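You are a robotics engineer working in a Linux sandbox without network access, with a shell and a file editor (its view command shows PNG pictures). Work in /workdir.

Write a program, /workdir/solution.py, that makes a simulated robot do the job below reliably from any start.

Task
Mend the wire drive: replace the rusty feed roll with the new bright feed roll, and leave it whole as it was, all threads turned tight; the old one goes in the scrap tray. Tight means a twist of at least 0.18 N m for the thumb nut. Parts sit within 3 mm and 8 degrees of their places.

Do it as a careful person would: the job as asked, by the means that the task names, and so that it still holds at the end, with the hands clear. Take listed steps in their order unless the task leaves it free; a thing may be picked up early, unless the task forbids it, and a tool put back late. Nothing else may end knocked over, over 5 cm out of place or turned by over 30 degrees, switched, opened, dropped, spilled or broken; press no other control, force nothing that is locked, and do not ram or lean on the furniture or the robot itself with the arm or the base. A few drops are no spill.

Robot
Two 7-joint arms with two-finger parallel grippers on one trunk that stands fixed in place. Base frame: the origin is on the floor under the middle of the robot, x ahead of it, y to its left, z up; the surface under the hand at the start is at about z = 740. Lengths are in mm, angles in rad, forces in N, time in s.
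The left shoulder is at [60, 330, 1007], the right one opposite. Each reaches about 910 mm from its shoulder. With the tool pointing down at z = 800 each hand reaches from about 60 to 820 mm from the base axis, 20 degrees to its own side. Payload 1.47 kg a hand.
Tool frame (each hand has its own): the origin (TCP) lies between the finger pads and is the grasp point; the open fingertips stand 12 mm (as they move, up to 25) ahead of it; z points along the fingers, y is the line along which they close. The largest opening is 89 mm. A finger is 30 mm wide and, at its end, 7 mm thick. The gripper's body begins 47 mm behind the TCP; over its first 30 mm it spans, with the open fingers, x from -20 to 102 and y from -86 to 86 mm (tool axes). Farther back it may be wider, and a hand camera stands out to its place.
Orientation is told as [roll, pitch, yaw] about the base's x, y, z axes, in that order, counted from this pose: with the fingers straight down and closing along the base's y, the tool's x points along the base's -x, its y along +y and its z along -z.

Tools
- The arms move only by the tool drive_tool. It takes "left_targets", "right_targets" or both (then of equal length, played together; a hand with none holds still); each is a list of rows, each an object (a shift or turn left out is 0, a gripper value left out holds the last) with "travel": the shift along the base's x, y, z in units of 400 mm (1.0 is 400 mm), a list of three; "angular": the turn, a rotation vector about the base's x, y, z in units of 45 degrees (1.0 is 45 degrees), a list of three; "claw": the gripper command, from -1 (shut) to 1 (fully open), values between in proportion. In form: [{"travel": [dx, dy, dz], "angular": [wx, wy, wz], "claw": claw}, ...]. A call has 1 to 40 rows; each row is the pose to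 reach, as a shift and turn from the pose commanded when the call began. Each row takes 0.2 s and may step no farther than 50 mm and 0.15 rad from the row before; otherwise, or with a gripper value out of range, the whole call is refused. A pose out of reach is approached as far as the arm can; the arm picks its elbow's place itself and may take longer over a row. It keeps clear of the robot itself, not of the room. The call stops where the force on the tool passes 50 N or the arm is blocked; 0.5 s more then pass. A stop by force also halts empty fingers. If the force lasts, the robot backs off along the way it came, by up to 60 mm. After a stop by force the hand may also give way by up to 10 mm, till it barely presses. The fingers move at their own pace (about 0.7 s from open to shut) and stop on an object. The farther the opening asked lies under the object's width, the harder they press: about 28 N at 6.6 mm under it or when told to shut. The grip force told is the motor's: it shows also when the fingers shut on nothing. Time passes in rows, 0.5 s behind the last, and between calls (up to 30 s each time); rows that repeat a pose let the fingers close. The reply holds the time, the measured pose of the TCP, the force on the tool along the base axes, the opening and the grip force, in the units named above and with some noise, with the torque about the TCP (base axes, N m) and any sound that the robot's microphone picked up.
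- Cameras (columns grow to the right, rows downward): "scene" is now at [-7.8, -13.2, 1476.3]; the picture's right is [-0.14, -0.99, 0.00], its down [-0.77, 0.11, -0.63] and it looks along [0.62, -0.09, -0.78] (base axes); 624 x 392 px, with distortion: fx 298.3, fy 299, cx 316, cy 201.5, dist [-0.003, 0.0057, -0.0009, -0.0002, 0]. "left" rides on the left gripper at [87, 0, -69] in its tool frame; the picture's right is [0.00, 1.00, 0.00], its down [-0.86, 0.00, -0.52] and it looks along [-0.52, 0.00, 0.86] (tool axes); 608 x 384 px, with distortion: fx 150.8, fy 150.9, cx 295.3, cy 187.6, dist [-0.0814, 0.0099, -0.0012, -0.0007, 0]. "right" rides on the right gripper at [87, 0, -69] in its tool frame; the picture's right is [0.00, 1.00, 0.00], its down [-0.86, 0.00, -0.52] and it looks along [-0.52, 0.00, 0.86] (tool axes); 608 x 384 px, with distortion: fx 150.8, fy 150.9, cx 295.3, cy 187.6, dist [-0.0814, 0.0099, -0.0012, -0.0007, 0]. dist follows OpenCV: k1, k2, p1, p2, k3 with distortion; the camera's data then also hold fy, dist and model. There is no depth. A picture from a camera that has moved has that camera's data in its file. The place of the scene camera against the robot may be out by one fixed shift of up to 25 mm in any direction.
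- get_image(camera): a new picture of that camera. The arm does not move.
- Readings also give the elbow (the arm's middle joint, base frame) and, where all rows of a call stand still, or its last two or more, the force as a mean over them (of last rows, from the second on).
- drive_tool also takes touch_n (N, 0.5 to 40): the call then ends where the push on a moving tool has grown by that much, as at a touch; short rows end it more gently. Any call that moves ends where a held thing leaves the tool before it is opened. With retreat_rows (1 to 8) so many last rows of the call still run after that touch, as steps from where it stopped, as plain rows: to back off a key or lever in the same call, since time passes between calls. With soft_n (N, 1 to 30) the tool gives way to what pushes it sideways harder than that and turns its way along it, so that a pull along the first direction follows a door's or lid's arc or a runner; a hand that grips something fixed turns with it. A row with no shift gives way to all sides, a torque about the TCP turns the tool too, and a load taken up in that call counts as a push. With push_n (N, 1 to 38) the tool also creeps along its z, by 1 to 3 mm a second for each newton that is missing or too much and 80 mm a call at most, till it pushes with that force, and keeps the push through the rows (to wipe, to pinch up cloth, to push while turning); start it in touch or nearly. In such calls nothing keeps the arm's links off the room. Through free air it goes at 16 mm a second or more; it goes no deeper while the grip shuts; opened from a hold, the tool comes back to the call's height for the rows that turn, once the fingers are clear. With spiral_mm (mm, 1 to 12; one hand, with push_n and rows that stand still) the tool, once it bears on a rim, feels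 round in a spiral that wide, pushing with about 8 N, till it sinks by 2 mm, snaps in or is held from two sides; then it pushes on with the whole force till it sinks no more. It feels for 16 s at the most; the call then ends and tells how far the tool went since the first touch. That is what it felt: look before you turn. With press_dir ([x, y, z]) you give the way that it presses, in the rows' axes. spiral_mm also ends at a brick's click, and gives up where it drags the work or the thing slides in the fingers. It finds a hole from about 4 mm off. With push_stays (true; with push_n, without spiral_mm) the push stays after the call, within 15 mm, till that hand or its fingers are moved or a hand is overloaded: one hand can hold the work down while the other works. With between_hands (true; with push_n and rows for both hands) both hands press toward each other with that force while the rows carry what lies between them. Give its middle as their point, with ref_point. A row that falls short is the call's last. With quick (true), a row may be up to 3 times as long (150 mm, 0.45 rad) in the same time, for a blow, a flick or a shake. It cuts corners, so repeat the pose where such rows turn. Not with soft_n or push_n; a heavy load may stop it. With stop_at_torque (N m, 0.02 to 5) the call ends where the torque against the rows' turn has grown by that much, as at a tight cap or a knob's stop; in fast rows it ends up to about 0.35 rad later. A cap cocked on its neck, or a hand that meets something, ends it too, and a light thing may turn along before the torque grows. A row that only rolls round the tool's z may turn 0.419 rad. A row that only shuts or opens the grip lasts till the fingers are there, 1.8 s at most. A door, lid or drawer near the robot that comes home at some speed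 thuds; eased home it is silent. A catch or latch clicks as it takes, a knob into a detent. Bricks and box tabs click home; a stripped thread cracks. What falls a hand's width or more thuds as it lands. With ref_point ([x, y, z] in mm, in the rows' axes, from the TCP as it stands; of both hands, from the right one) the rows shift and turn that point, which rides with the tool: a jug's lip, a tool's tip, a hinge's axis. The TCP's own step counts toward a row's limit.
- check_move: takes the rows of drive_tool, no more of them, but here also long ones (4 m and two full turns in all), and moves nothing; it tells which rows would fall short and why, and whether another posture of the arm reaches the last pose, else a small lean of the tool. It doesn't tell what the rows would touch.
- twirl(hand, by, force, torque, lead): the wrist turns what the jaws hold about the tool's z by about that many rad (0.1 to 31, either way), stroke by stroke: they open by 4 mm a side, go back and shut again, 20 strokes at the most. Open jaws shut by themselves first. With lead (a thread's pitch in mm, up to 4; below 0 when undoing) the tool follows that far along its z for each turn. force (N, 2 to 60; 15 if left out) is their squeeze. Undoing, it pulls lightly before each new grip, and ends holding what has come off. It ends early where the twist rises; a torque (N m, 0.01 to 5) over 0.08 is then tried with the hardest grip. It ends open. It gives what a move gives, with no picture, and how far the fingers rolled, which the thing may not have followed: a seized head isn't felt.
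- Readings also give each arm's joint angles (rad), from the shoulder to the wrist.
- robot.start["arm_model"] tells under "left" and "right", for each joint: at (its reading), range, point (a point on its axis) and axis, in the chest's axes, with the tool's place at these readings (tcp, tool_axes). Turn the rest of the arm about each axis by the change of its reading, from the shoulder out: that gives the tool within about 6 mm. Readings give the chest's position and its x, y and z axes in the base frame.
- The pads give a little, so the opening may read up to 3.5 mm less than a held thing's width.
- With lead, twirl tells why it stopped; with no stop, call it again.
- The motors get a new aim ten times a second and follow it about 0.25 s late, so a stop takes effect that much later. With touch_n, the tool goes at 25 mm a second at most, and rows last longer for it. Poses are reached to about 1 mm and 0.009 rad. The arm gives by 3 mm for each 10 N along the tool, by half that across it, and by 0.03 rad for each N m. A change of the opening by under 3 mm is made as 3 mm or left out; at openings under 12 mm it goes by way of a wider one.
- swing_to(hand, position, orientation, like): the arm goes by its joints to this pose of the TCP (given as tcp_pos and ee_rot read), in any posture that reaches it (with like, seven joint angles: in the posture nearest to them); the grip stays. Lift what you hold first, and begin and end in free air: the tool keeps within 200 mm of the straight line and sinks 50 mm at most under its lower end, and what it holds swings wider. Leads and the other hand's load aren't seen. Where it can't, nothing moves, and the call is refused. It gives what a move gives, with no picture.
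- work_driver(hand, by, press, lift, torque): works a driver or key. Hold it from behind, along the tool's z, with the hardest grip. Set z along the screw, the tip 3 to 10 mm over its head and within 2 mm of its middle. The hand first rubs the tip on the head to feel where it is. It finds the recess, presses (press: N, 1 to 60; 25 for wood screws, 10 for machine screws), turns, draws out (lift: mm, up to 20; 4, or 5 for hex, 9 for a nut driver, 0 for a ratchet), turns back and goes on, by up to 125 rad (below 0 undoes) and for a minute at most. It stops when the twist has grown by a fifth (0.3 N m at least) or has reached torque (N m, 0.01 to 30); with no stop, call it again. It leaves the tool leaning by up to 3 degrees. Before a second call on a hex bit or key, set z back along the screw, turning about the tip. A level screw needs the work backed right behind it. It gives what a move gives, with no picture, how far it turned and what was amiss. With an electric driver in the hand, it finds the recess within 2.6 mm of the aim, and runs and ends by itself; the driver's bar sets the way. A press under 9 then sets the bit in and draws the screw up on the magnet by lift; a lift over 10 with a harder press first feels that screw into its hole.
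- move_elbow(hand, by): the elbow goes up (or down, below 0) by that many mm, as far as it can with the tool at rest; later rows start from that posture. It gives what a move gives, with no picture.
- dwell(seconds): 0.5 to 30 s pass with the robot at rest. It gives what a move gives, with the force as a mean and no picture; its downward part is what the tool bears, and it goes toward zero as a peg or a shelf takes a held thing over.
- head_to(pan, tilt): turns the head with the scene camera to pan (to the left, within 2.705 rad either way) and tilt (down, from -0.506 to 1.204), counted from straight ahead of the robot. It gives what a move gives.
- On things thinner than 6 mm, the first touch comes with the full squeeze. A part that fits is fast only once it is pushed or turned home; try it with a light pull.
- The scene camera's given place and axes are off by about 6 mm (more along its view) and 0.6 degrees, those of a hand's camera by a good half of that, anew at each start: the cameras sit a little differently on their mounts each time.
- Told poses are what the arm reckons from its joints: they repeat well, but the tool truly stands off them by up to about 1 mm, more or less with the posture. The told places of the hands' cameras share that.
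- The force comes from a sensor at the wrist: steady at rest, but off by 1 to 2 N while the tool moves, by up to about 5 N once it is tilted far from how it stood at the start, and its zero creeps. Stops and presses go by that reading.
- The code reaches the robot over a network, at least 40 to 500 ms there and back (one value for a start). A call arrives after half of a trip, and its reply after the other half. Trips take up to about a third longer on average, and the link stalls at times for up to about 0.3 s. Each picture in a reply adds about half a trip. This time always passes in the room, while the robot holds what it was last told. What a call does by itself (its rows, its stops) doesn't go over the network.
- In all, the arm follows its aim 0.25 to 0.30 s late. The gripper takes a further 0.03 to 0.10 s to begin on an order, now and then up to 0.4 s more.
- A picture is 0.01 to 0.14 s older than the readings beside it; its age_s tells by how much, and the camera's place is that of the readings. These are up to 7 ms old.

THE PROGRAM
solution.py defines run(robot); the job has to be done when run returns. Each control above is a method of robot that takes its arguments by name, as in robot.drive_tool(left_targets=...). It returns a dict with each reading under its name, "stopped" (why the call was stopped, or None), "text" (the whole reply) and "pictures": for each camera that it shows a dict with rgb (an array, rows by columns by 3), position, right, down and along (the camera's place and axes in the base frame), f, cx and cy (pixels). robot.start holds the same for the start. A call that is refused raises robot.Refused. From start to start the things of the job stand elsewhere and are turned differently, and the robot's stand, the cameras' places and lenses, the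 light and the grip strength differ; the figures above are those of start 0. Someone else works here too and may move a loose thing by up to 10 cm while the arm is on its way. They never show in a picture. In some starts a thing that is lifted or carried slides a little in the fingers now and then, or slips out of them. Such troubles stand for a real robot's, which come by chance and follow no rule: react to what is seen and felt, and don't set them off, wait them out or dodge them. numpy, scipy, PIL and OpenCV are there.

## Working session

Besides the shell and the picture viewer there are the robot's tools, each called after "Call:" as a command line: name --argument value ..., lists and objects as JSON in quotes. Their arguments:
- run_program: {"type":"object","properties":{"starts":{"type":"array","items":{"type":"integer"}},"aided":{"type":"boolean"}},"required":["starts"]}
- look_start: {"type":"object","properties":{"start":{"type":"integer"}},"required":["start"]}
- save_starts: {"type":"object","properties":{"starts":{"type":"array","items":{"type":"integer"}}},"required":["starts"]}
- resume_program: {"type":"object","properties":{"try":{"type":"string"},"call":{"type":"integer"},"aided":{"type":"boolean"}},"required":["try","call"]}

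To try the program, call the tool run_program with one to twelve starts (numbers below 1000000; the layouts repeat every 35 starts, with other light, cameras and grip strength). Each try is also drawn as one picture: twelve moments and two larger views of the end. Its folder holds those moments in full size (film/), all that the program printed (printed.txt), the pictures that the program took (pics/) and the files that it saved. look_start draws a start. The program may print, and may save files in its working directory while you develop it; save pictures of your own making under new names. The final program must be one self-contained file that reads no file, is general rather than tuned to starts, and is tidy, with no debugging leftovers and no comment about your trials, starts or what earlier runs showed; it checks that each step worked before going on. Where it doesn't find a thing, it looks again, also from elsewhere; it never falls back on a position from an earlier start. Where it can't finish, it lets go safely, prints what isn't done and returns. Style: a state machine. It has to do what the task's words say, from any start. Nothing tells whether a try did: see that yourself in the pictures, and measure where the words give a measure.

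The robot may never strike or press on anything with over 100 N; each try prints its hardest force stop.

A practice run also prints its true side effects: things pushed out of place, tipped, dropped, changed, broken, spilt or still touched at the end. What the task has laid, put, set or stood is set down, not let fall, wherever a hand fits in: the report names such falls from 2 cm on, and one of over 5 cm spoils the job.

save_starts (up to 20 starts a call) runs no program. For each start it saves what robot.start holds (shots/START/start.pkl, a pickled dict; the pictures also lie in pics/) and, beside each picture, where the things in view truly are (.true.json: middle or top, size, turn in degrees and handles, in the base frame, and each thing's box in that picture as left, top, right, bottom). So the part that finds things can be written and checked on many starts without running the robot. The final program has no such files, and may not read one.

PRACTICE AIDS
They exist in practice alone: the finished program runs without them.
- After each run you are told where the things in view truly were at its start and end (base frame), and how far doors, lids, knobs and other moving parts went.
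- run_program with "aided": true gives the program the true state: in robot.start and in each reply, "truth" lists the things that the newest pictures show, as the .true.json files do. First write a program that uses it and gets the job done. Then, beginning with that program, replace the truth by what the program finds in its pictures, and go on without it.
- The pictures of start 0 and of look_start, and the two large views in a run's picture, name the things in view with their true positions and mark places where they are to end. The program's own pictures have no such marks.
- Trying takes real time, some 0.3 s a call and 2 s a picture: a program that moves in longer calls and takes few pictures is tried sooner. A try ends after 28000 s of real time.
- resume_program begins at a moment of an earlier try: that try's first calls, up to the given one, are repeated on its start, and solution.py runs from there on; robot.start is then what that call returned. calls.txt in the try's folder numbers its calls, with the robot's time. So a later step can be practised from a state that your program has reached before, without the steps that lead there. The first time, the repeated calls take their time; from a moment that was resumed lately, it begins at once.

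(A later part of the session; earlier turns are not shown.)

Call:
run_program --starts '[2012,2013,2014,2015,2016,2017,2018,2019,2020,2021,2022,2023]'

```text
start 2012: the program ran to its end; ended at 587 s after 305 calls; force stops 0; side effects: none; picture: runs/040_start2012/film.png
truly, at the start (base frame, mm): bright feed roll middle [618.0, 33.0, 817.0], turned -90.0 degrees; bright feed roll middle [477.0, 75.0, 747.0], turned 161.0 degrees; axle bridge middle [618.0, 0.0, 841.0], turned -90.0 degrees; thumb nut middle [618.0, 33.0, 853.0], turned -90.0 degrees; thumb nut middle [618.0, -33.0, 853.0], turned -90.0 degrees; finger guard middle [610.0, 0.0, 865.0], turned -90.0 degrees; rusty feed roll middle [618.0, -33.0, 817.0], turned -90.0 degrees; scrap top [588.0, -260.0, 744.0], turned -90.0 degrees; scrap tray middle [588.0, -260.0, 755.0], turned -90.0 degrees
truly, at the end (base frame, mm): bright feed roll middle [618.0, 33.0, 817.0], turned -90.0 degrees; bright feed roll middle [618.0, -33.0, 817.0], turned 161.0 degrees; axle bridge middle [619.0, 1.0, 841.0], turned -90.0 degrees; thumb nut middle [618.0, 33.0, 853.0], turned 176.0 degrees; thumb nut middle [618.0, -33.0, 853.0], turned 162.0 degrees; finger guard middle [610.0, 0.0, 865.0], turned -90.0 degrees; rusty feed roll middle [589.0, -260.0, 751.0], turned -91.0 degrees; scrap top [588.0, -260.0, 744.0], turned -90.0 degrees; scrap tray middle [588.0, -260.0, 755.0], turned -90.0 degrees
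The new roll is upright on the table.
The finger guard is upright on the table.
The left thumb nut is upright on the table.
The right thumb nut is upright on the table.
The axle bridge is upright on the table.
The spacer is upright on the table.
The rusty roll is in the scrap tray.
The new roll is fitted to the drive.
The spacer is fitted to the drive.
The axle bridge is fitted to the drive.
The right thumb nut was turned by 38 rad, with 0.34 N m at the end.
The right thumb nut is fitted to the drive.
The left thumb nut was turned by 38 rad, with 0.37 N m at the end.
The left thumb nut is fitted to the drive.
The finger guard is fitted to the drive.

start 2013: the program ran to its end; ended at 738 s after 368 calls; force stops 0; side effects: none; picture: runs/040_start2013/film.png
truly, at the start (base frame, mm): bright feed roll middle [668.0, 83.0, 817.0], turned -90.0 degrees; bright feed roll middle [554.0, 239.0, 747.0], turned 36.0 degrees; axle bridge middle [668.0, 50.0, 841.0], turned -90.0 degrees; thumb nut middle [668.0, 83.0, 853.0], turned -90.0 degrees; thumb nut middle [668.0, 17.0, 853.0], turned -90.0 degrees; finger guard middle [660.0, 50.0, 865.0], turned -90.0 degrees; rusty feed roll middle [668.0, 17.0, 817.0], turned -90.0 degrees; scrap top [638.0, -210.0, 744.0], turned -90.0 degrees; scrap tray middle [638.0, -210.0, 755.0], turned -90.0 degrees
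truly, at the end (base frame, mm): bright feed roll middle [668.0, 83.0, 817.0], turned -90.0 degrees; bright feed roll middle [668.0, 17.0, 817.0], turned 36.0 degrees; axle bridge middle [668.0, 50.0, 841.0], turned -90.0 degrees; thumb nut middle [668.0, 83.0, 853.0], turned 157.0 degrees; thumb nut middle [668.0, 17.0, 853.0], turned 175.0 degrees; finger guard middle [660.0, 50.0, 865.0], turned -90.0 degrees; rusty feed roll middle [635.0, -212.0, 751.0], turned -105.0 degrees; scrap top [638.0, -210.0, 744.0], turned -90.0 degrees
The new roll is upright on the table.
The finger guard is upright on the table.
The left thumb nut is upright on the table.
The right thumb nut is upright on the table.
The axle bridge is upright on the table.
The spacer is upright on the table.
PICK: the fingers shut to 0.0 mm on the rusty roll
The finger guard is in the hand.
The finger guard is upright on the table.
The rusty roll is in the scrap tray.
The new roll is fitted to the drive.
The spacer is fitted to the drive.
The axle bridge is fitted to the drive.
The right thumb nut was turned by 38 rad, with 0.34 N m at the end.
The right thumb nut is fitted to the drive.
The left thumb nut was turned by 38 rad, with 0.34 N m at the end.
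The left thumb nut is fitted to the drive.
The finger guard is fitted to the drive.

start 2014: the program ran to its end; ended at 673 s after 328 calls; force stops 0; side effects: none; picture: runs/040_start2014/film.png
truly, at the start (base frame, mm): bright feed roll middle [618.0, 33.0, 817.0], turned -90.0 degrees; bright feed roll middle [525.0, 244.0, 747.0], turned 134.0 degrees; axle bridge middle [618.0, 0.0, 841.0], turned -90.0 degrees; thumb nut middle [618.0, 33.0, 853.0], turned -90.0 degrees; thumb nut middle [618.0, -33.0, 853.0], turned -90.0 degrees; finger guard middle [610.0, 0.0, 865.0], turned -90.0 degrees; rusty feed roll middle [618.0, -33.0, 817.0], turned -90.0 degrees; scrap top [588.0, -260.0, 744.0], turned -90.0 degrees
truly, at the end (base frame, mm): bright feed roll middle [618.0, 33.0, 817.0], turned -90.0 degrees; brass spacer middle [618.0, 33.0, 830.0], turned -90.0 degrees; bright feed roll middle [618.0, -33.0, 817.0], turned 134.0 degrees; brass spacer middle [619.0, -33.0, 830.0], turned -90.0 degrees; axle bridge middle [619.0, -1.0, 841.0], turned -91.0 degrees; thumb nut middle [618.0, 33.0, 853.0], turned 153.0 degrees; thumb nut middle [618.0, -33.0, 853.0], turned 175.0 degrees; finger guard middle [610.0, 0.0, 865.0], turned -90.0 degrees; rusty feed roll middle [586.0, -261.0, 751.0], turned -45.0 degrees; scrap top [588.0, -260.0, 744.0], turned -90.0 degrees; scrap tray middle [588.0, -260.0, 755.0], turned -90.0 degrees
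The new roll is upright on the table.
The finger guard is upright on the table.
The left thumb nut is upright on the table.
The right thumb nut is upright on the table.
The axle bridge is upright on the table.
The spacer is upright on the table.
The rusty roll is in the scrap tray.
The new roll is fitted to the drive.
The spacer is fitted to the drive.
The axle bridge is fitted to the drive.
The right thumb nut was turned by 38 rad, with 0.39 N m at the end.
The right thumb nut is fitted to the drive.
The left thumb nut was turned by 38 rad, with 0.33 N m at the end.
The left thumb nut is fitted to the drive.
The finger guard is fitted to the drive.

start 2015: the program ran to its end; ended at 650 s after 316 calls; force stops 0; side effects: none; picture: runs/040_start2015/film.png
truly, at the start (base frame, mm): bright feed roll middle [618.0, 33.0, 817.0], turned -90.0 degrees; bright feed roll middle [616.0, 206.0, 747.0], turned 115.0 degrees; axle bridge middle [618.0, 0.0, 841.0], turned -90.0 degrees; thumb nut middle [618.0, 33.0, 853.0], turned -90.0 degrees; thumb nut middle [618.0, -33.0, 853.0], turned -90.0 degrees; finger guard middle [610.0, 0.0, 865.0], turned -90.0 degrees; rusty feed roll middle [618.0, -33.0, 817.0], turned -90.0 degrees; scrap top [588.0, -260.0, 744.0], turned -90.0 degrees
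truly, at the end (base frame, mm): bright feed roll middle [618.0, 33.0, 817.0], turned -90.0 degrees; brass spacer middle [618.0, 33.0, 830.0], turned -90.0 degrees; bright feed roll middle [618.0, -33.0, 817.0], turned 144.0 degrees; brass spacer middle [619.0, -33.0, 830.0], turned -90.0 degrees; axle bridge middle [619.0, 0.0, 841.0], turned -91.0 degrees; thumb nut middle [618.0, 33.0, 853.0], turned 173.0 degrees; thumb nut middle [618.0, -33.0, 853.0], turned 135.0 degrees; finger guard middle [610.0, 0.0, 865.0], turned -90.0 degrees; rusty feed roll middle [584.0, -259.0, 751.0], turned -90.0 degrees; scrap top [588.0, -260.0, 744.0], turned -90.0 degrees; scrap tray middle [588.0, -260.0, 755.0], turned -90.0 degrees
The new roll is upright on the table.
The finger guard is upright on the table.
The left thumb nut is upright on the table.
The right thumb nut is upright on the table.
The axle bridge is upright on the table.
The spacer is upright on the table.
The rusty roll is in the scrap tray.
The new roll is fitted to the drive.
The spacer is fitted to the drive.
The axle bridge is fitted to the drive.
The right thumb nut was turned by 39 rad, with 0.37 N m at the end.
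The right thumb nut is fitted to the drive.
The left thumb nut was turned by 38 rad, with 0.32 N m at the end.
The left thumb nut is fitted to the drive.
The finger guard is fitted to the drive.

start 2016: the program ran to its end; ended at 690 s after 316 calls; force stops 0; side effects: none; picture: runs/040_start2016/film.png
truly, at the start (base frame, mm): bright feed roll middle [618.0, 33.0, 817.0], turned -90.0 degrees; bright feed roll middle [630.0, 234.0, 747.0], turned -48.0 degrees; axle bridge middle [618.0, 0.0, 841.0], turned -90.0 degrees; thumb nut middle [618.0, 33.0, 853.0], turned -90.0 degrees; thumb nut middle [618.0, -33.0, 853.0], turned -90.0 degrees; finger guard middle [610.0, 0.0, 865.0], turned -90.0 degrees; rusty feed roll middle [618.0, -33.0, 817.0], turned -90.0 degrees; scrap top [588.0, -260.0, 744.0], turned -90.0 degrees
truly, at the end (base frame, mm): bright feed roll middle [618.0, 33.0, 817.0], turned -90.0 degrees; bright feed roll middle [618.0, -32.0, 817.0], turned -1.0 degrees; axle bridge middle [619.0, 1.0, 841.0], turned -90.0 degrees; thumb nut middle [618.0, 33.0, 853.0], turned -135.0 degrees; thumb nut middle [618.0, -33.0, 853.0], turned -132.0 degrees; finger guard middle [610.0, 0.0, 865.0], turned -90.0 degrees; rusty feed roll middle [589.0, -260.0, 751.0], turned -90.0 degrees; scrap top [588.0, -260.0, 744.0], turned -90.0 degrees; scrap tray middle [588.0, -260.0, 755.0], turned -90.0 degrees
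The new roll is upright on the table.
The finger guard is upright on the table.
The left thumb nut is upright on the table.
The right thumb nut is upright on the table.
The axle bridge is upright on the table.
The spacer is upright on the table.
The rusty roll is in the scrap tray.
The new roll is fitted to the drive.
The spacer is fitted to the drive.
The axle bridge is fitted to the drive.
The right thumb nut was turned by 38 rad, with 0.41 N m at the end.
The right thumb nut is fitted to the drive.
The left thumb nut was turned by 38 rad, with 0.36 N m at the end.
The left thumb nut is fitted to the drive.
The finger guard is fitted to the drive.

start 2017: the program ran to its end; ended at 648 s after 338 calls; force stops 0; side effects: none; picture: runs/040_start2017/film.png
truly, at the start (base frame, mm): bright feed roll middle [618.0, 133.0, 817.0], turned -90.0 degrees; bright feed roll middle [507.0, 57.0, 747.0], turned 138.0 degrees; axle bridge middle [618.0, 100.0, 841.0], turned -90.0 degrees; thumb nut middle [618.0, 133.0, 853.0], turned -90.0 degrees; thumb nut middle [618.0, 67.0, 853.0], turned -90.0 degrees; finger guard middle [610.0, 100.0, 865.0], turned -90.0 degrees; rusty feed roll middle [618.0, 67.0, 817.0], turned -90.0 degrees; scrap top [588.0, -160.0, 744.0], turned -90.0 degrees; scrap tray middle [588.0, -160.0, 755.0], turned -90.0 degrees
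truly, at the end (base frame, mm): bright feed roll middle [618.0, 133.0, 817.0], turned -90.0 degrees; brass spacer middle [618.0, 133.0, 830.0], turned -90.0 degrees; bright feed roll middle [618.0, 67.0, 817.0], turned -147.0 degrees; brass spacer middle [618.0, 67.0, 830.0], turned -90.0 degrees; axle bridge middle [619.0, 100.0, 841.0], turned -90.0 degrees; thumb nut middle [618.0, 133.0, 853.0], turned 171.0 degrees; thumb nut middle [618.0, 67.0, 853.0], turned -150.0 degrees; finger guard middle [610.0, 100.0, 865.0], turned -90.0 degrees; rusty feed roll middle [590.0, -159.0, 751.0], turned -90.0 degrees; scrap top [588.0, -160.0, 744.0], turned -90.0 degrees; scrap tray middle [588.0, -160.0, 755.0], turned -90.0 degrees
The new roll is upright on the table.
The finger guard is upright on the table.
The left thumb nut is upright on the table.
The right thumb nut is upright on the table.
The axle bridge is upright on the table.
The spacer is upright on the table.
The rusty roll is in the scrap tray.
The new roll is fitted to the drive.
The spacer is fitted to the drive.
The axle bridge is fitted to the drive.
The right thumb nut was turned by 38 rad, with 0.39 N m at the end.
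The right thumb nut is fitted to the drive.
The left thumb nut was turned by 38 rad, with 0.44 N m at the end.
The left thumb nut is fitted to the drive.
FIND: the finger guard does not lie as it did
The finger guard is fitted to the drive.

start 2018: the program ran to its end; ended at 717 s after 369 calls; force stops 0; side effects: none; picture: runs/040_start2018/film.png
truly, at the start (base frame, mm): bright feed roll middle [618.0, 133.0, 817.0], turned -90.0 degrees; bright feed roll middle [520.0, 252.0, 747.0], turned -84.0 degrees; axle bridge middle [618.0, 100.0, 841.0], turned -90.0 degrees; thumb nut middle [618.0, 133.0, 853.0], turned -90.0 degrees; thumb nut middle [618.0, 67.0, 853.0], turned -90.0 degrees; finger guard middle [610.0, 100.0, 865.0], turned -90.0 degrees; rusty feed roll middle [618.0, 67.0, 817.0], turned -90.0 degrees; scrap top [588.0, -160.0, 744.0], turned -90.0 degrees; scrap tray middle [588.0, -160.0, 755.0], turned -90.0 degrees
truly, at the end (base frame, mm): bright feed roll middle [618.0, 133.0, 817.0], turned -90.0 degrees; brass spacer middle [618.0, 133.0, 830.0], turned -90.0 degrees; bright feed roll middle [618.0, 67.0, 817.0], turned -99.0 degrees; brass spacer middle [618.0, 67.0, 830.0], turned -151.0 degrees; axle bridge middle [618.0, 100.0, 841.0], turned -90.0 degrees; thumb nut middle [618.0, 133.0, 853.0], turned 164.0 degrees; thumb nut middle [618.0, 67.0, 853.0], turned -138.0 degrees; finger guard middle [610.0, 100.0, 865.0], turned -90.0 degrees; rusty feed roll middle [587.0, -159.0, 751.0], turned -93.0 degrees; scrap top [588.0, -160.0, 744.0], turned -90.0 degrees; scrap tray middle [588.0, -160.0, 755.0], turned -90.0 degrees
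The new roll is upright on the table.
The finger guard is upright on the table.
The left thumb nut is upright on the table.
The right thumb nut is upright on the table.
The axle bridge is upright on the table.
The spacer is upright on the table.
The rusty roll is in the scrap tray.
The new roll is fitted to the drive.
The spacer is fitted to the drive.
SEAT: the axle bridge has left the fingers
The axle bridge is fitted to the drive.
The right thumb nut was turned by 38 rad, with 0.35 N m at the end.
The right thumb nut is fitted to the drive.
The left thumb nut was turned by 38 rad, with 0.37 N m at the end.
The left thumb nut is fitted to the drive.
The finger guard is fitted to the drive.

start 2019: the program ran to its end; ended at 662 s after 324 calls; force stops 0; side effects: none; picture: runs/040_start2019/film.png
truly, at the start (base frame, mm): bright feed roll middle [668.0, 83.0, 817.0], turned -90.0 degrees; bright feed roll middle [585.0, 99.0, 747.0], turned -179.0 degrees; axle bridge middle [668.0, 50.0, 841.0], turned -90.0 degrees; thumb nut middle [668.0, 83.0, 853.0], turned -90.0 degrees; thumb nut middle [668.0, 17.0, 853.0], turned -90.0 degrees; finger guard middle [660.0, 50.0, 865.0], turned -90.0 degrees; rusty feed roll middle [668.0, 17.0, 817.0], turned -90.0 degrees; scrap top [638.0, -210.0, 744.0], turned -90.0 degrees
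truly, at the end (base frame, mm): bright feed roll middle [668.0, 83.0, 817.0], turned -90.0 degrees; brass spacer middle [668.0, 83.0, 830.0], turned -90.0 degrees; bright feed roll middle [668.0, 18.0, 817.0], turned -89.0 degrees; brass spacer middle [668.0, 17.0, 830.0], turned -90.0 degrees; axle bridge middle [669.0, 49.0, 841.0], turned -90.0 degrees; thumb nut middle [668.0, 83.0, 853.0], turned 155.0 degrees; thumb nut middle [668.0, 17.0, 853.0], turned 141.0 degrees; finger guard middle [660.0, 50.0, 865.0], turned -90.0 degrees; rusty feed roll middle [636.0, -216.0, 751.0], turned -85.0 degrees; scrap top [638.0, -210.0, 744.0], turned -90.0 degrees
The new roll is upright on the table.
The finger guard is upright on the table.
The left thumb nut is upright on the table.
The right thumb nut is upright on the table.
The axle bridge is upright on the table.
The spacer is upright on the table.
The rusty roll is in the scrap tray.
The new roll is fitted to the drive.
The spacer is fitted to the drive.
The axle bridge is fitted to the drive.
The right thumb nut was turned by 39 rad, with 0.38 N m at the end.
The right thumb nut is fitted to the drive.
The left thumb nut was turned by 38 rad, with 0.39 N m at the end.
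The left thumb nut is fitted to the drive.
The finger guard is fitted to the drive.

start 2020: the program ran to its end; ended at 890 s after 441 calls; force stops 0; side effects: none; picture: runs/040_start2020/film.png
truly, at the start (base frame, mm): bright feed roll middle [668.0, 183.0, 817.0], turned -90.0 degrees; bright feed roll middle [475.0, 178.0, 747.0], turned 1.0 degrees; axle bridge middle [668.0, 150.0, 841.0], turned -90.0 degrees; thumb nut middle [668.0, 183.0, 853.0], turned -90.0 degrees; thumb nut middle [668.0, 117.0, 853.0], turned -90.0 degrees; finger guard middle [660.0, 150.0, 865.0], turned -90.0 degrees; rusty feed roll middle [668.0, 117.0, 817.0], turned -90.0 degrees; scrap top [638.0, -110.0, 744.0], turned -90.0 degrees; scrap tray middle [638.0, -110.0, 755.0], turned -90.0 degrees
truly, at the end (base frame, mm): bright feed roll middle [668.0, 183.0, 817.0], turned -90.0 degrees; bright feed roll middle [668.0, 117.0, 817.0], turned 1.0 degrees; axle bridge middle [669.0, 149.0, 841.0], turned -90.0 degrees; thumb nut middle [668.0, 183.0, 853.0], turned 172.0 degrees; thumb nut middle [668.0, 117.0, 853.0], turned 165.0 degrees; finger guard middle [660.0, 150.0, 865.0], turned -90.0 degrees; rusty feed roll middle [639.0, -115.0, 751.0], turned -45.0 degrees; scrap top [638.0, -110.0, 744.0], turned -90.0 degrees
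The new roll is upright on the table.
The finger guard is upright on the table.
The left thumb nut is upright on the table.
The right thumb nut is upright on the table.
LAY: the axle bridge has left the fingers
The axle bridge is upright on the table.
The spacer is upright on the table.
The rusty roll is in the scrap tray.
The new roll is fitted to the drive.
SEAT: the spacer has left the fingers
The spacer is fitted to the drive.
The axle bridge is fitted to the drive.
The right thumb nut was turned by 38 rad, with 0.45 N m at the end.
The right thumb nut is fitted to the drive.
The left thumb nut was turned by 38 rad, with 0.32 N m at the end.
The left thumb nut is fitted to the drive.
The finger guard is fitted to the drive.

start 2021: the program ran to its end; ended at 651 s after 322 calls; force stops 0; side effects: none; picture: runs/040_start2021/film.png
truly, at the start (base frame, mm): bright feed roll middle [618.0, 133.0, 817.0], turned -90.0 degrees; bright feed roll middle [438.0, 113.0, 747.0], turned -153.0 degrees; axle bridge middle [618.0, 100.0, 841.0], turned -90.0 degrees; thumb nut middle [618.0, 133.0, 853.0], turned -90.0 degrees; thumb nut middle [618.0, 67.0, 853.0], turned -90.0 degrees; finger guard middle [610.0, 100.0, 865.0], turned -90.0 degrees; rusty feed roll middle [618.0, 67.0, 817.0], turned -90.0 degrees; scrap top [588.0, -160.0, 744.0], turned -90.0 degrees
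truly, at the end (base frame, mm): bright feed roll middle [618.0, 133.0, 817.0], turned -90.0 degrees; brass spacer middle [618.0, 133.0, 830.0], turned -90.0 degrees; bright feed roll middle [618.0, 68.0, 817.0], turned -153.0 degrees; brass spacer middle [618.0, 67.0, 830.0], turned -90.0 degrees; axle bridge middle [619.0, 100.0, 841.0], turned -90.0 degrees; thumb nut middle [618.0, 133.0, 853.0], turned 151.0 degrees; thumb nut middle [618.0, 67.0, 853.0], turned 169.0 degrees; finger guard middle [610.0, 100.0, 865.0], turned -90.0 degrees; rusty feed roll middle [589.0, -160.0, 751.0], turned -120.0 degrees; scrap top [588.0, -160.0, 744.0], turned -90.0 degrees
The new roll is upright on the table.
The finger guard is upright on the table.
The left thumb nut is upright on the table.
The right thumb nut is upright on the table.
The axle bridge is upright on the table.
The spacer is upright on the table.
The rusty roll is in the scrap tray.
The new roll is fitted to the drive.
The spacer is fitted to the drive.
The axle bridge is fitted to the drive.
The right thumb nut was turned by 38 rad, with 0.36 N m at the end.
The right thumb nut is fitted to the drive.
The left thumb nut was turned by 38 rad, with 0.35 N m at the end.
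The left thumb nut is fitted to the drive.
The finger guard is fitted to the drive.

start 2022: the program ran to its end; ended at 749 s after 338 calls; force stops 0; side effects: none; picture: runs/040_start2022/film.png
truly, at the start (base frame, mm): bright feed roll middle [668.0, -67.0, 817.0], turned -90.0 degrees; bright feed roll middle [653.0, 105.0, 747.0], turned -96.0 degrees; axle bridge middle [668.0, -100.0, 841.0], turned -90.0 degrees; thumb nut middle [668.0, -67.0, 853.0], turned -90.0 degrees; thumb nut middle [668.0, -133.0, 853.0], turned -90.0 degrees; finger guard middle [660.0, -100.0, 865.0], turned -90.0 degrees; rusty feed roll middle [668.0, -133.0, 817.0], turned -90.0 degrees; scrap top [638.0, -360.0, 744.0], turned -90.0 degrees
truly, at the end (base frame, mm): bright feed roll middle [668.0, -67.0, 817.0], turned -90.0 degrees; brass spacer middle [668.0, -67.0, 830.0], turned -90.0 degrees; bright feed roll middle [668.0, -133.0, 817.0], turned -72.0 degrees; brass spacer middle [668.0, -133.0, 830.0], turned -119.0 degrees; axle bridge middle [669.0, -99.0, 841.0], turned -90.0 degrees; thumb nut middle [668.0, -67.0, 853.0], turned 167.0 degrees; thumb nut middle [668.0, -133.0, 853.0], turned 172.0 degrees; finger guard middle [660.0, -100.0, 865.0], turned -90.0 degrees; rusty feed roll middle [638.0, -361.0, 751.0], turned -90.0 degrees; scrap top [638.0, -360.0, 744.0], turned -90.0 degrees
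The new roll is upright on the table.
The finger guard is upright on the table.
The left thumb nut is upright on the table.
The right thumb nut is upright on the table.
The axle bridge is upright on the table.
The spacer is upright on the table.
The rusty roll is in the scrap tray.
The new roll is fitted to the drive.
The spacer is fitted to the drive.
The axle bridge is fitted to the drive.
The right thumb nut was turned by 38 rad, with 0.45 N m at the end.
The right thumb nut is fitted to the drive.
The left thumb nut was turned by 39 rad, with 0.45 N m at the end.
The left thumb nut is fitted to the drive.
The finger guard is fitted to the drive.

start 2023: the program ran to its end; ended at 764 s after 369 calls; force stops 0; side effects: none; picture: runs/040_start2023/film.png
truly, at the start (base frame, mm): bright feed roll middle [668.0, 83.0, 817.0], turned -90.0 degrees; bright feed roll middle [643.0, 312.0, 747.0], turned -87.0 degrees; axle bridge middle [668.0, 50.0, 841.0], turned -90.0 degrees; thumb nut middle [668.0, 83.0, 853.0], turned -90.0 degrees; thumb nut middle [668.0, 17.0, 853.0], turned -90.0 degrees; finger guard middle [660.0, 50.0, 865.0], turned -90.0 degrees; rusty feed roll middle [668.0, 17.0, 817.0], turned -90.0 degrees; scrap top [638.0, -210.0, 744.0], turned -90.0 degrees
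truly, at the end (base frame, mm): bright feed roll middle [668.0, 83.0, 817.0], turned -90.0 degrees; brass spacer middle [668.0, 83.0, 830.0], turned -90.0 degrees; bright feed roll middle [668.0, 17.0, 817.0], turned -83.0 degrees; brass spacer middle [668.0, 17.0, 830.0], turned -90.0 degrees; axle bridge middle [668.0, 51.0, 841.0], turned -91.0 degrees; thumb nut middle [668.0, 83.0, 853.0], turned 133.0 degrees; thumb nut middle [668.0, 17.0, 853.0], turned -73.0 degrees; finger guard middle [660.0, 50.0, 865.0], turned -90.0 degrees; rusty feed roll middle [641.0, -211.0, 751.0], turned -90.0 degrees; scrap top [638.0, -210.0, 744.0], turned -90.0 degrees
The new roll is upright on the table.
The finger guard is upright on the table.
The left thumb nut is upright on the table.
The right thumb nut is upright on the table.
The axle bridge is upright on the table.
The spacer is upright on the table.
The rusty roll is in the scrap tray.
The new roll is fitted to the drive.
The spacer is fitted to the drive.
The axle bridge is fitted to the drive.
PICK: the fingers shut to 0.0 mm on the right thumb nut
SEAT: the right thumb nut has left the fingers
The right thumb nut was turned by 38 rad, with 0.31 N m at the end.
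The right thumb nut is fitted to the drive.
The left thumb nut was turned by 38 rad, with 0.38 N m at the end.
The left thumb nut is fitted to the drive.
The finger guard is fitted to the drive.
```

View /workdir/runs/040_start2013/film.png

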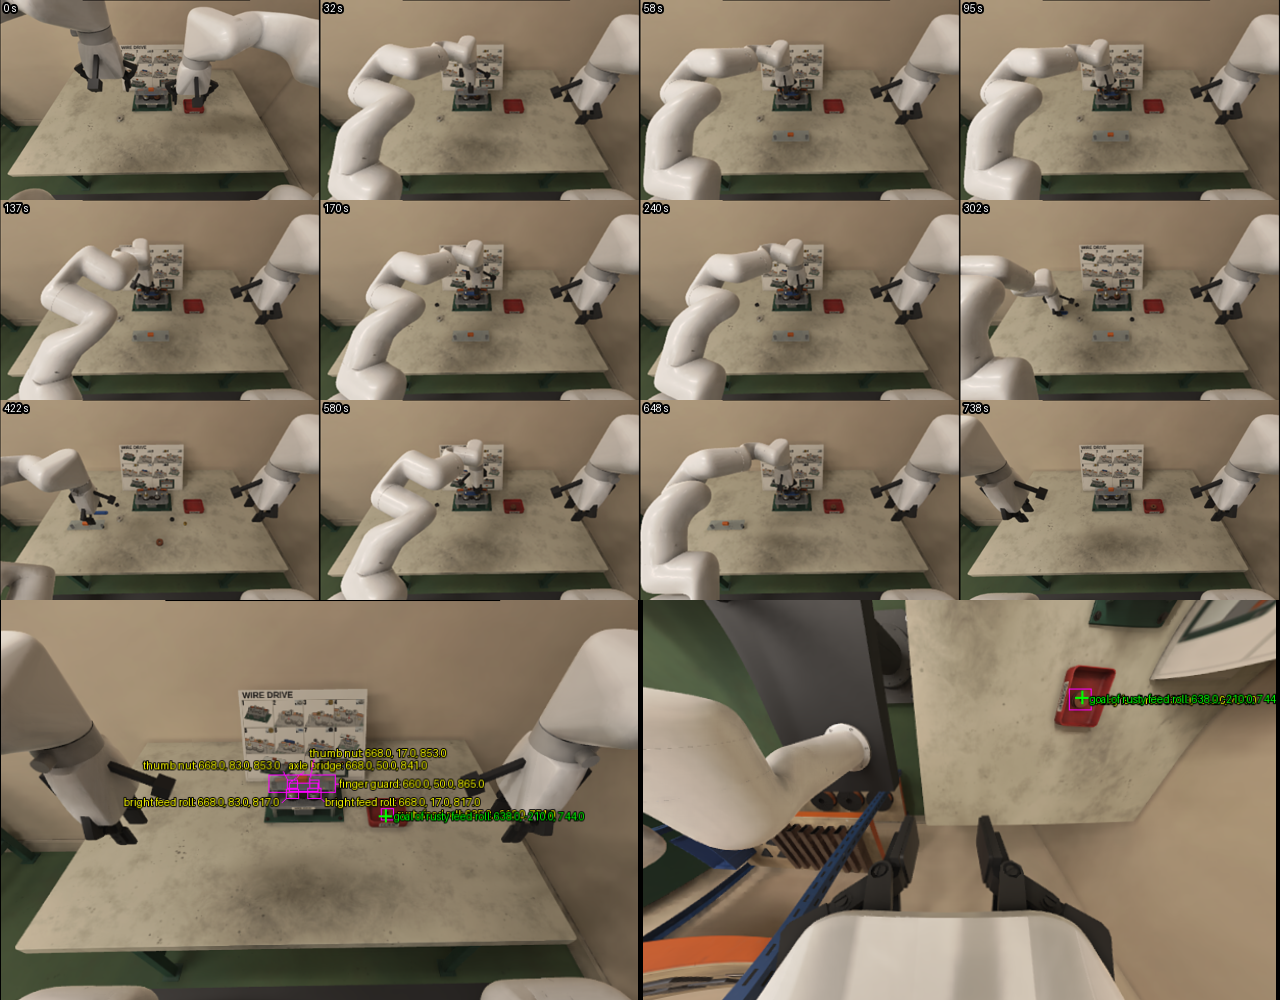

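```bash
cd /workdir && grep -n get_image runs/040_start2013/calls.txt | tr '\n' ';'; echo; ls runs/040_start2013/pics | grep png | tr '\n' ' '; echo; cat spy.py; cat lg.sh
```

```text
4:4 5.3 s get_image;6:6 9.6 s get_image;8:8 12.0 s get_image;10:10 14.7 s get_image;12:12 17.3 s get_image;14:14 19.9 s get_image;167:167 350.4 s get_image;176:176 367.4 s get_image;178:178 369.9 s get_image;180:180 372.5 s get_image;182:182 375.2 s get_image;184:184 380.7 s get_image;192:192 398.2 s get_image;194:194 400.9 s get_image;196:196 403.4 s get_image;198:198 406.1 s get_image;200:200 410.6 s get_image;202:202 413.2 s get_image;204:204 415.8 s get_image;206:206 418.4 s get_image;210:210 429.4 s get_image;215:215 438.8 s get_image;220:220 447.3 s get_image;224:224 454.5 s get_image;232:232 473.2 s get_image;240:240 490.7 s get_image;249:249 509.1 s get_image;299:299 605.8 s get_image;356:356 711.3 s get_image;
000_left.png 000_right.png 000_scene.png 005_scene.png 007_left.png 010_left.png 012_left.png 015_left.png 017_left.png 204_right.png 214_left.png 216_left.png 218_left.png 220_left.png 223_left.png 231_left.png 234_left.png 236_left.png 238_left.png 240_left.png 242_left.png 244_left.png 246_left.png 251_right.png 256_right.png 262_right.png 266_left.png 275_left.png 283_left.png 293_left.png 346_left.png 406_left.png 
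"""development wrapper: logs every call, keeps readings and truth of each picture"""
import pickle, numpy as np, time, traceback, cv2
STD=('clock','left_','right_','chest ','head pan')
np.set_printoptions(precision=2,suppress=True,linewidth=200)
class Spy:
    def __init__(s,robot):
        s.r=robot; s.start=robot.start; s.Refused=robot.Refused; s.n=0; s.shots=[]; s.last=robot.start; s.log=open('log.txt','w'); s.job=None; s.state=''; s.hook=None
    def say(s,*a): print(*a,file=s.log,flush=True)
    def __getattr__(s,name):
        def f(**k):
            if s.hook: k=s.hook(name,k) or k
            try: r=getattr(s.r,name)(**k)
            except s.Refused as e:
                s.say('REFUSED',name,e); raise
            s.n+=1
            if name=='get_image':
                h=k['camera']; H=[x for x in s.job.hands if x.name==h]
                s.truth=r.get('truth')
                s.shots.append(dict(n=s.n,cam=h,state=s.state,pic={a:b for a,b in r['pictures'][h].items() if a!='rgb'},png=cv2.imencode('.png',r['pictures'][h]['rgb'])[1],truth=r.get('truth'),read={a:b for a,b in s.last.items() if a not in('pictures','truth')},
                    mount=H[0].mount if H else None,offs=list(H[0].camera_offsets) if H else None,parts=[(p.name,{'guard':'guard','nut':'nut','bridge':'bridge','spacer':'spacer','roll':'rusty' if 'rusty' in p.name else 'bright'}[p.name.split()[-1]],p.home,p.place.name,p.pose) for p in s.job.parts],drive=s.job.drive,tray=s.job.tray,part=s.job.steps[0][0].name if s.job.steps else None))
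                s.say(s.n,'PIC',h,len(s.shots)-1)
                if r.get('truth') and s.job.steps:
                    key=s.job.part.name.split()[-1]
                    s.say('     T',[(o['name'][:6],o.get('centre'),o['yaw'],o.get('tilt')) for o in r['truth'] if key in o['name']])
                return r
            if 'left_tcp_pos' in r: s.last=r
            h=k.get('hand') or ('left' if 'left_targets' in k else 'right'); rows=k.get(h+'_targets')
            what=name
            if rows:
                e=rows[-1]; what='%2dr d%s a%.2f%s'%(len(rows),np.round(np.array(e['travel'])*400,1),e['angular'][2]*np.pi/4,' c%.0f'%((e['claw']+1)*44.4) if 'claw' in e else '')
                what+=''.join(' %s=%s'%(a,b) for a,b in k.items() if 'targets' not in a)
            ex=[l for l in r['text'].split('\n') if not l.startswith(STD) and 'joints allow' not in l]
            ex=' | '.join(ex).replace('the force on the tool changed by as much as was asked; the commanded pose now lies on the row\'s line, as far along as the tool got','TOUCH')
            if 'left_tcp_pos' in r: s.say(s.n,h[0].upper(),'t%.0f'%r['clock'],what,'->',r[h+'_tcp_pos'],r[h+'_ee_rot'],'F',r[h+'_wrist_force'],'Tz',r[h+'_ft_torque'][2],'w',r[h+'_width'],'j7 %.1f'%r[h+'_joint angles'][6],ex[:400])
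            return r
        return f
def show(job,s):
    R=job.part.kind.rests; return '%.2f r%s %s y%.0f z%.1f'%(s.score,[r is s.rest for r in R].index(True) if any(r is s.rest for r in R) else 'H',(s.pose[:2]-job.drive[:2]).round().astype(int).tolist(),np.degrees(s.pose[2]),s.z-740)
def make(core,robot):
    spy=Spy(robot); job=core.Job(spy); spy.job=job
    core.print=lambda *a: spy.say('>>',*a)
    def wrap(name):
        fn=getattr(job,name)
        def g():
            spy.state=name
            if name!='next': spy.say('##',name.upper(),job.steps[0][0].name if job.steps else '')
            try: out=fn()
            except core.Trouble as e:
                spy.say('!! TROUBLE',e); print('!!',spy.n,name,e); raise
            if name=='survey': spy.say('   drive',job.drive,'mount',job.hand.mount[:3],job.hand.mount[3:]*57.3,'new',job.parts[-1].pose,'rusty',job.parts[-1].home)
            if name=='gauge': spy.say('   offset',job.hand.offset); print('gauge',job.hand.name,job.hand.offset[2].round(1),'mount',job.hand.mount[:3])
            if name=='find': spy.say('   pose',job.part.pose)
            if name=='pick': spy.say('   offset',job.hand.hold)
            if name=='unscrew': spy.say('   felt',list(job.felt_axles.values()),'drive',job.drive)
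            if name=='search' and job.part.seen: spy.say('   seen',show(job,job.part.seen),job.part.place.name); print('  seen',spy.n,show(job,job.part.seen),job.part.place.name)
            return out
        setattr(job,name,g)
    sig=job.sightings
    def sightings(*a):
        t=time.time(); out=sig(*a); spy.say('   sightings %.0fs:'%(time.time()-t),' | '.join(show(job,s) if job.steps else '%.2f %s'%(s.score,s.pose) for s in out[:5])); return out
    job.sightings=sightings
    pr=job.plan_rescue
    def plan(part):
        t=time.time(); out=pr(part); spy.say('   plan %.0fs'%(time.time()-t),out); return out
    job.plan_rescue=plan
    for st in core.State:
        if st.name!='END': wrap(st.name.lower())
    return spy,job
def run(core,robot,prepare=None):
    spy,job=make(core,robot)
    if prepare: prepare(spy,job)
    try: job.run(); print('left:',len(job.steps))
    except Exception:
        spy.say(traceback.format_exc()); raise
    finally: pickle.dump(spy.shots,open('shots.pkl','wb'))
#!/bin/bash
# lg.sh run from to : condensed log between call numbers
awk -v a=$2 -v b=$3 '/^[0-9]+ /{n=$1} n>=a && n<=b' runs/$1/log.txt | grep -v PIC | grep -v "c89 ->" | awk '!(/     T/ && $0==last){print} /     T/{last=$0}' | grep -v "sightings.*: $\|^>>" | sed 's/\[0\. 0\. 0\.\]/0/; s/  */ /g; s/np.float64//; s/array//; s/stopped in row//' | cut -c1-${W:-190}
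```

```bash
cd /workdir && python3 -c "
import cv2,numpy as np
n=['204_right','214_left','216_left','218_left','220_left','231_left']
im=[cv2.imread('runs/040_start2013/pics/%s.png'%x) for x in n]
cv2.imwrite('v/a.png',np.vstack([np.hstack(im[i:i+2]) for i in (0,2,4)]))"
```

```text
(no output)
```

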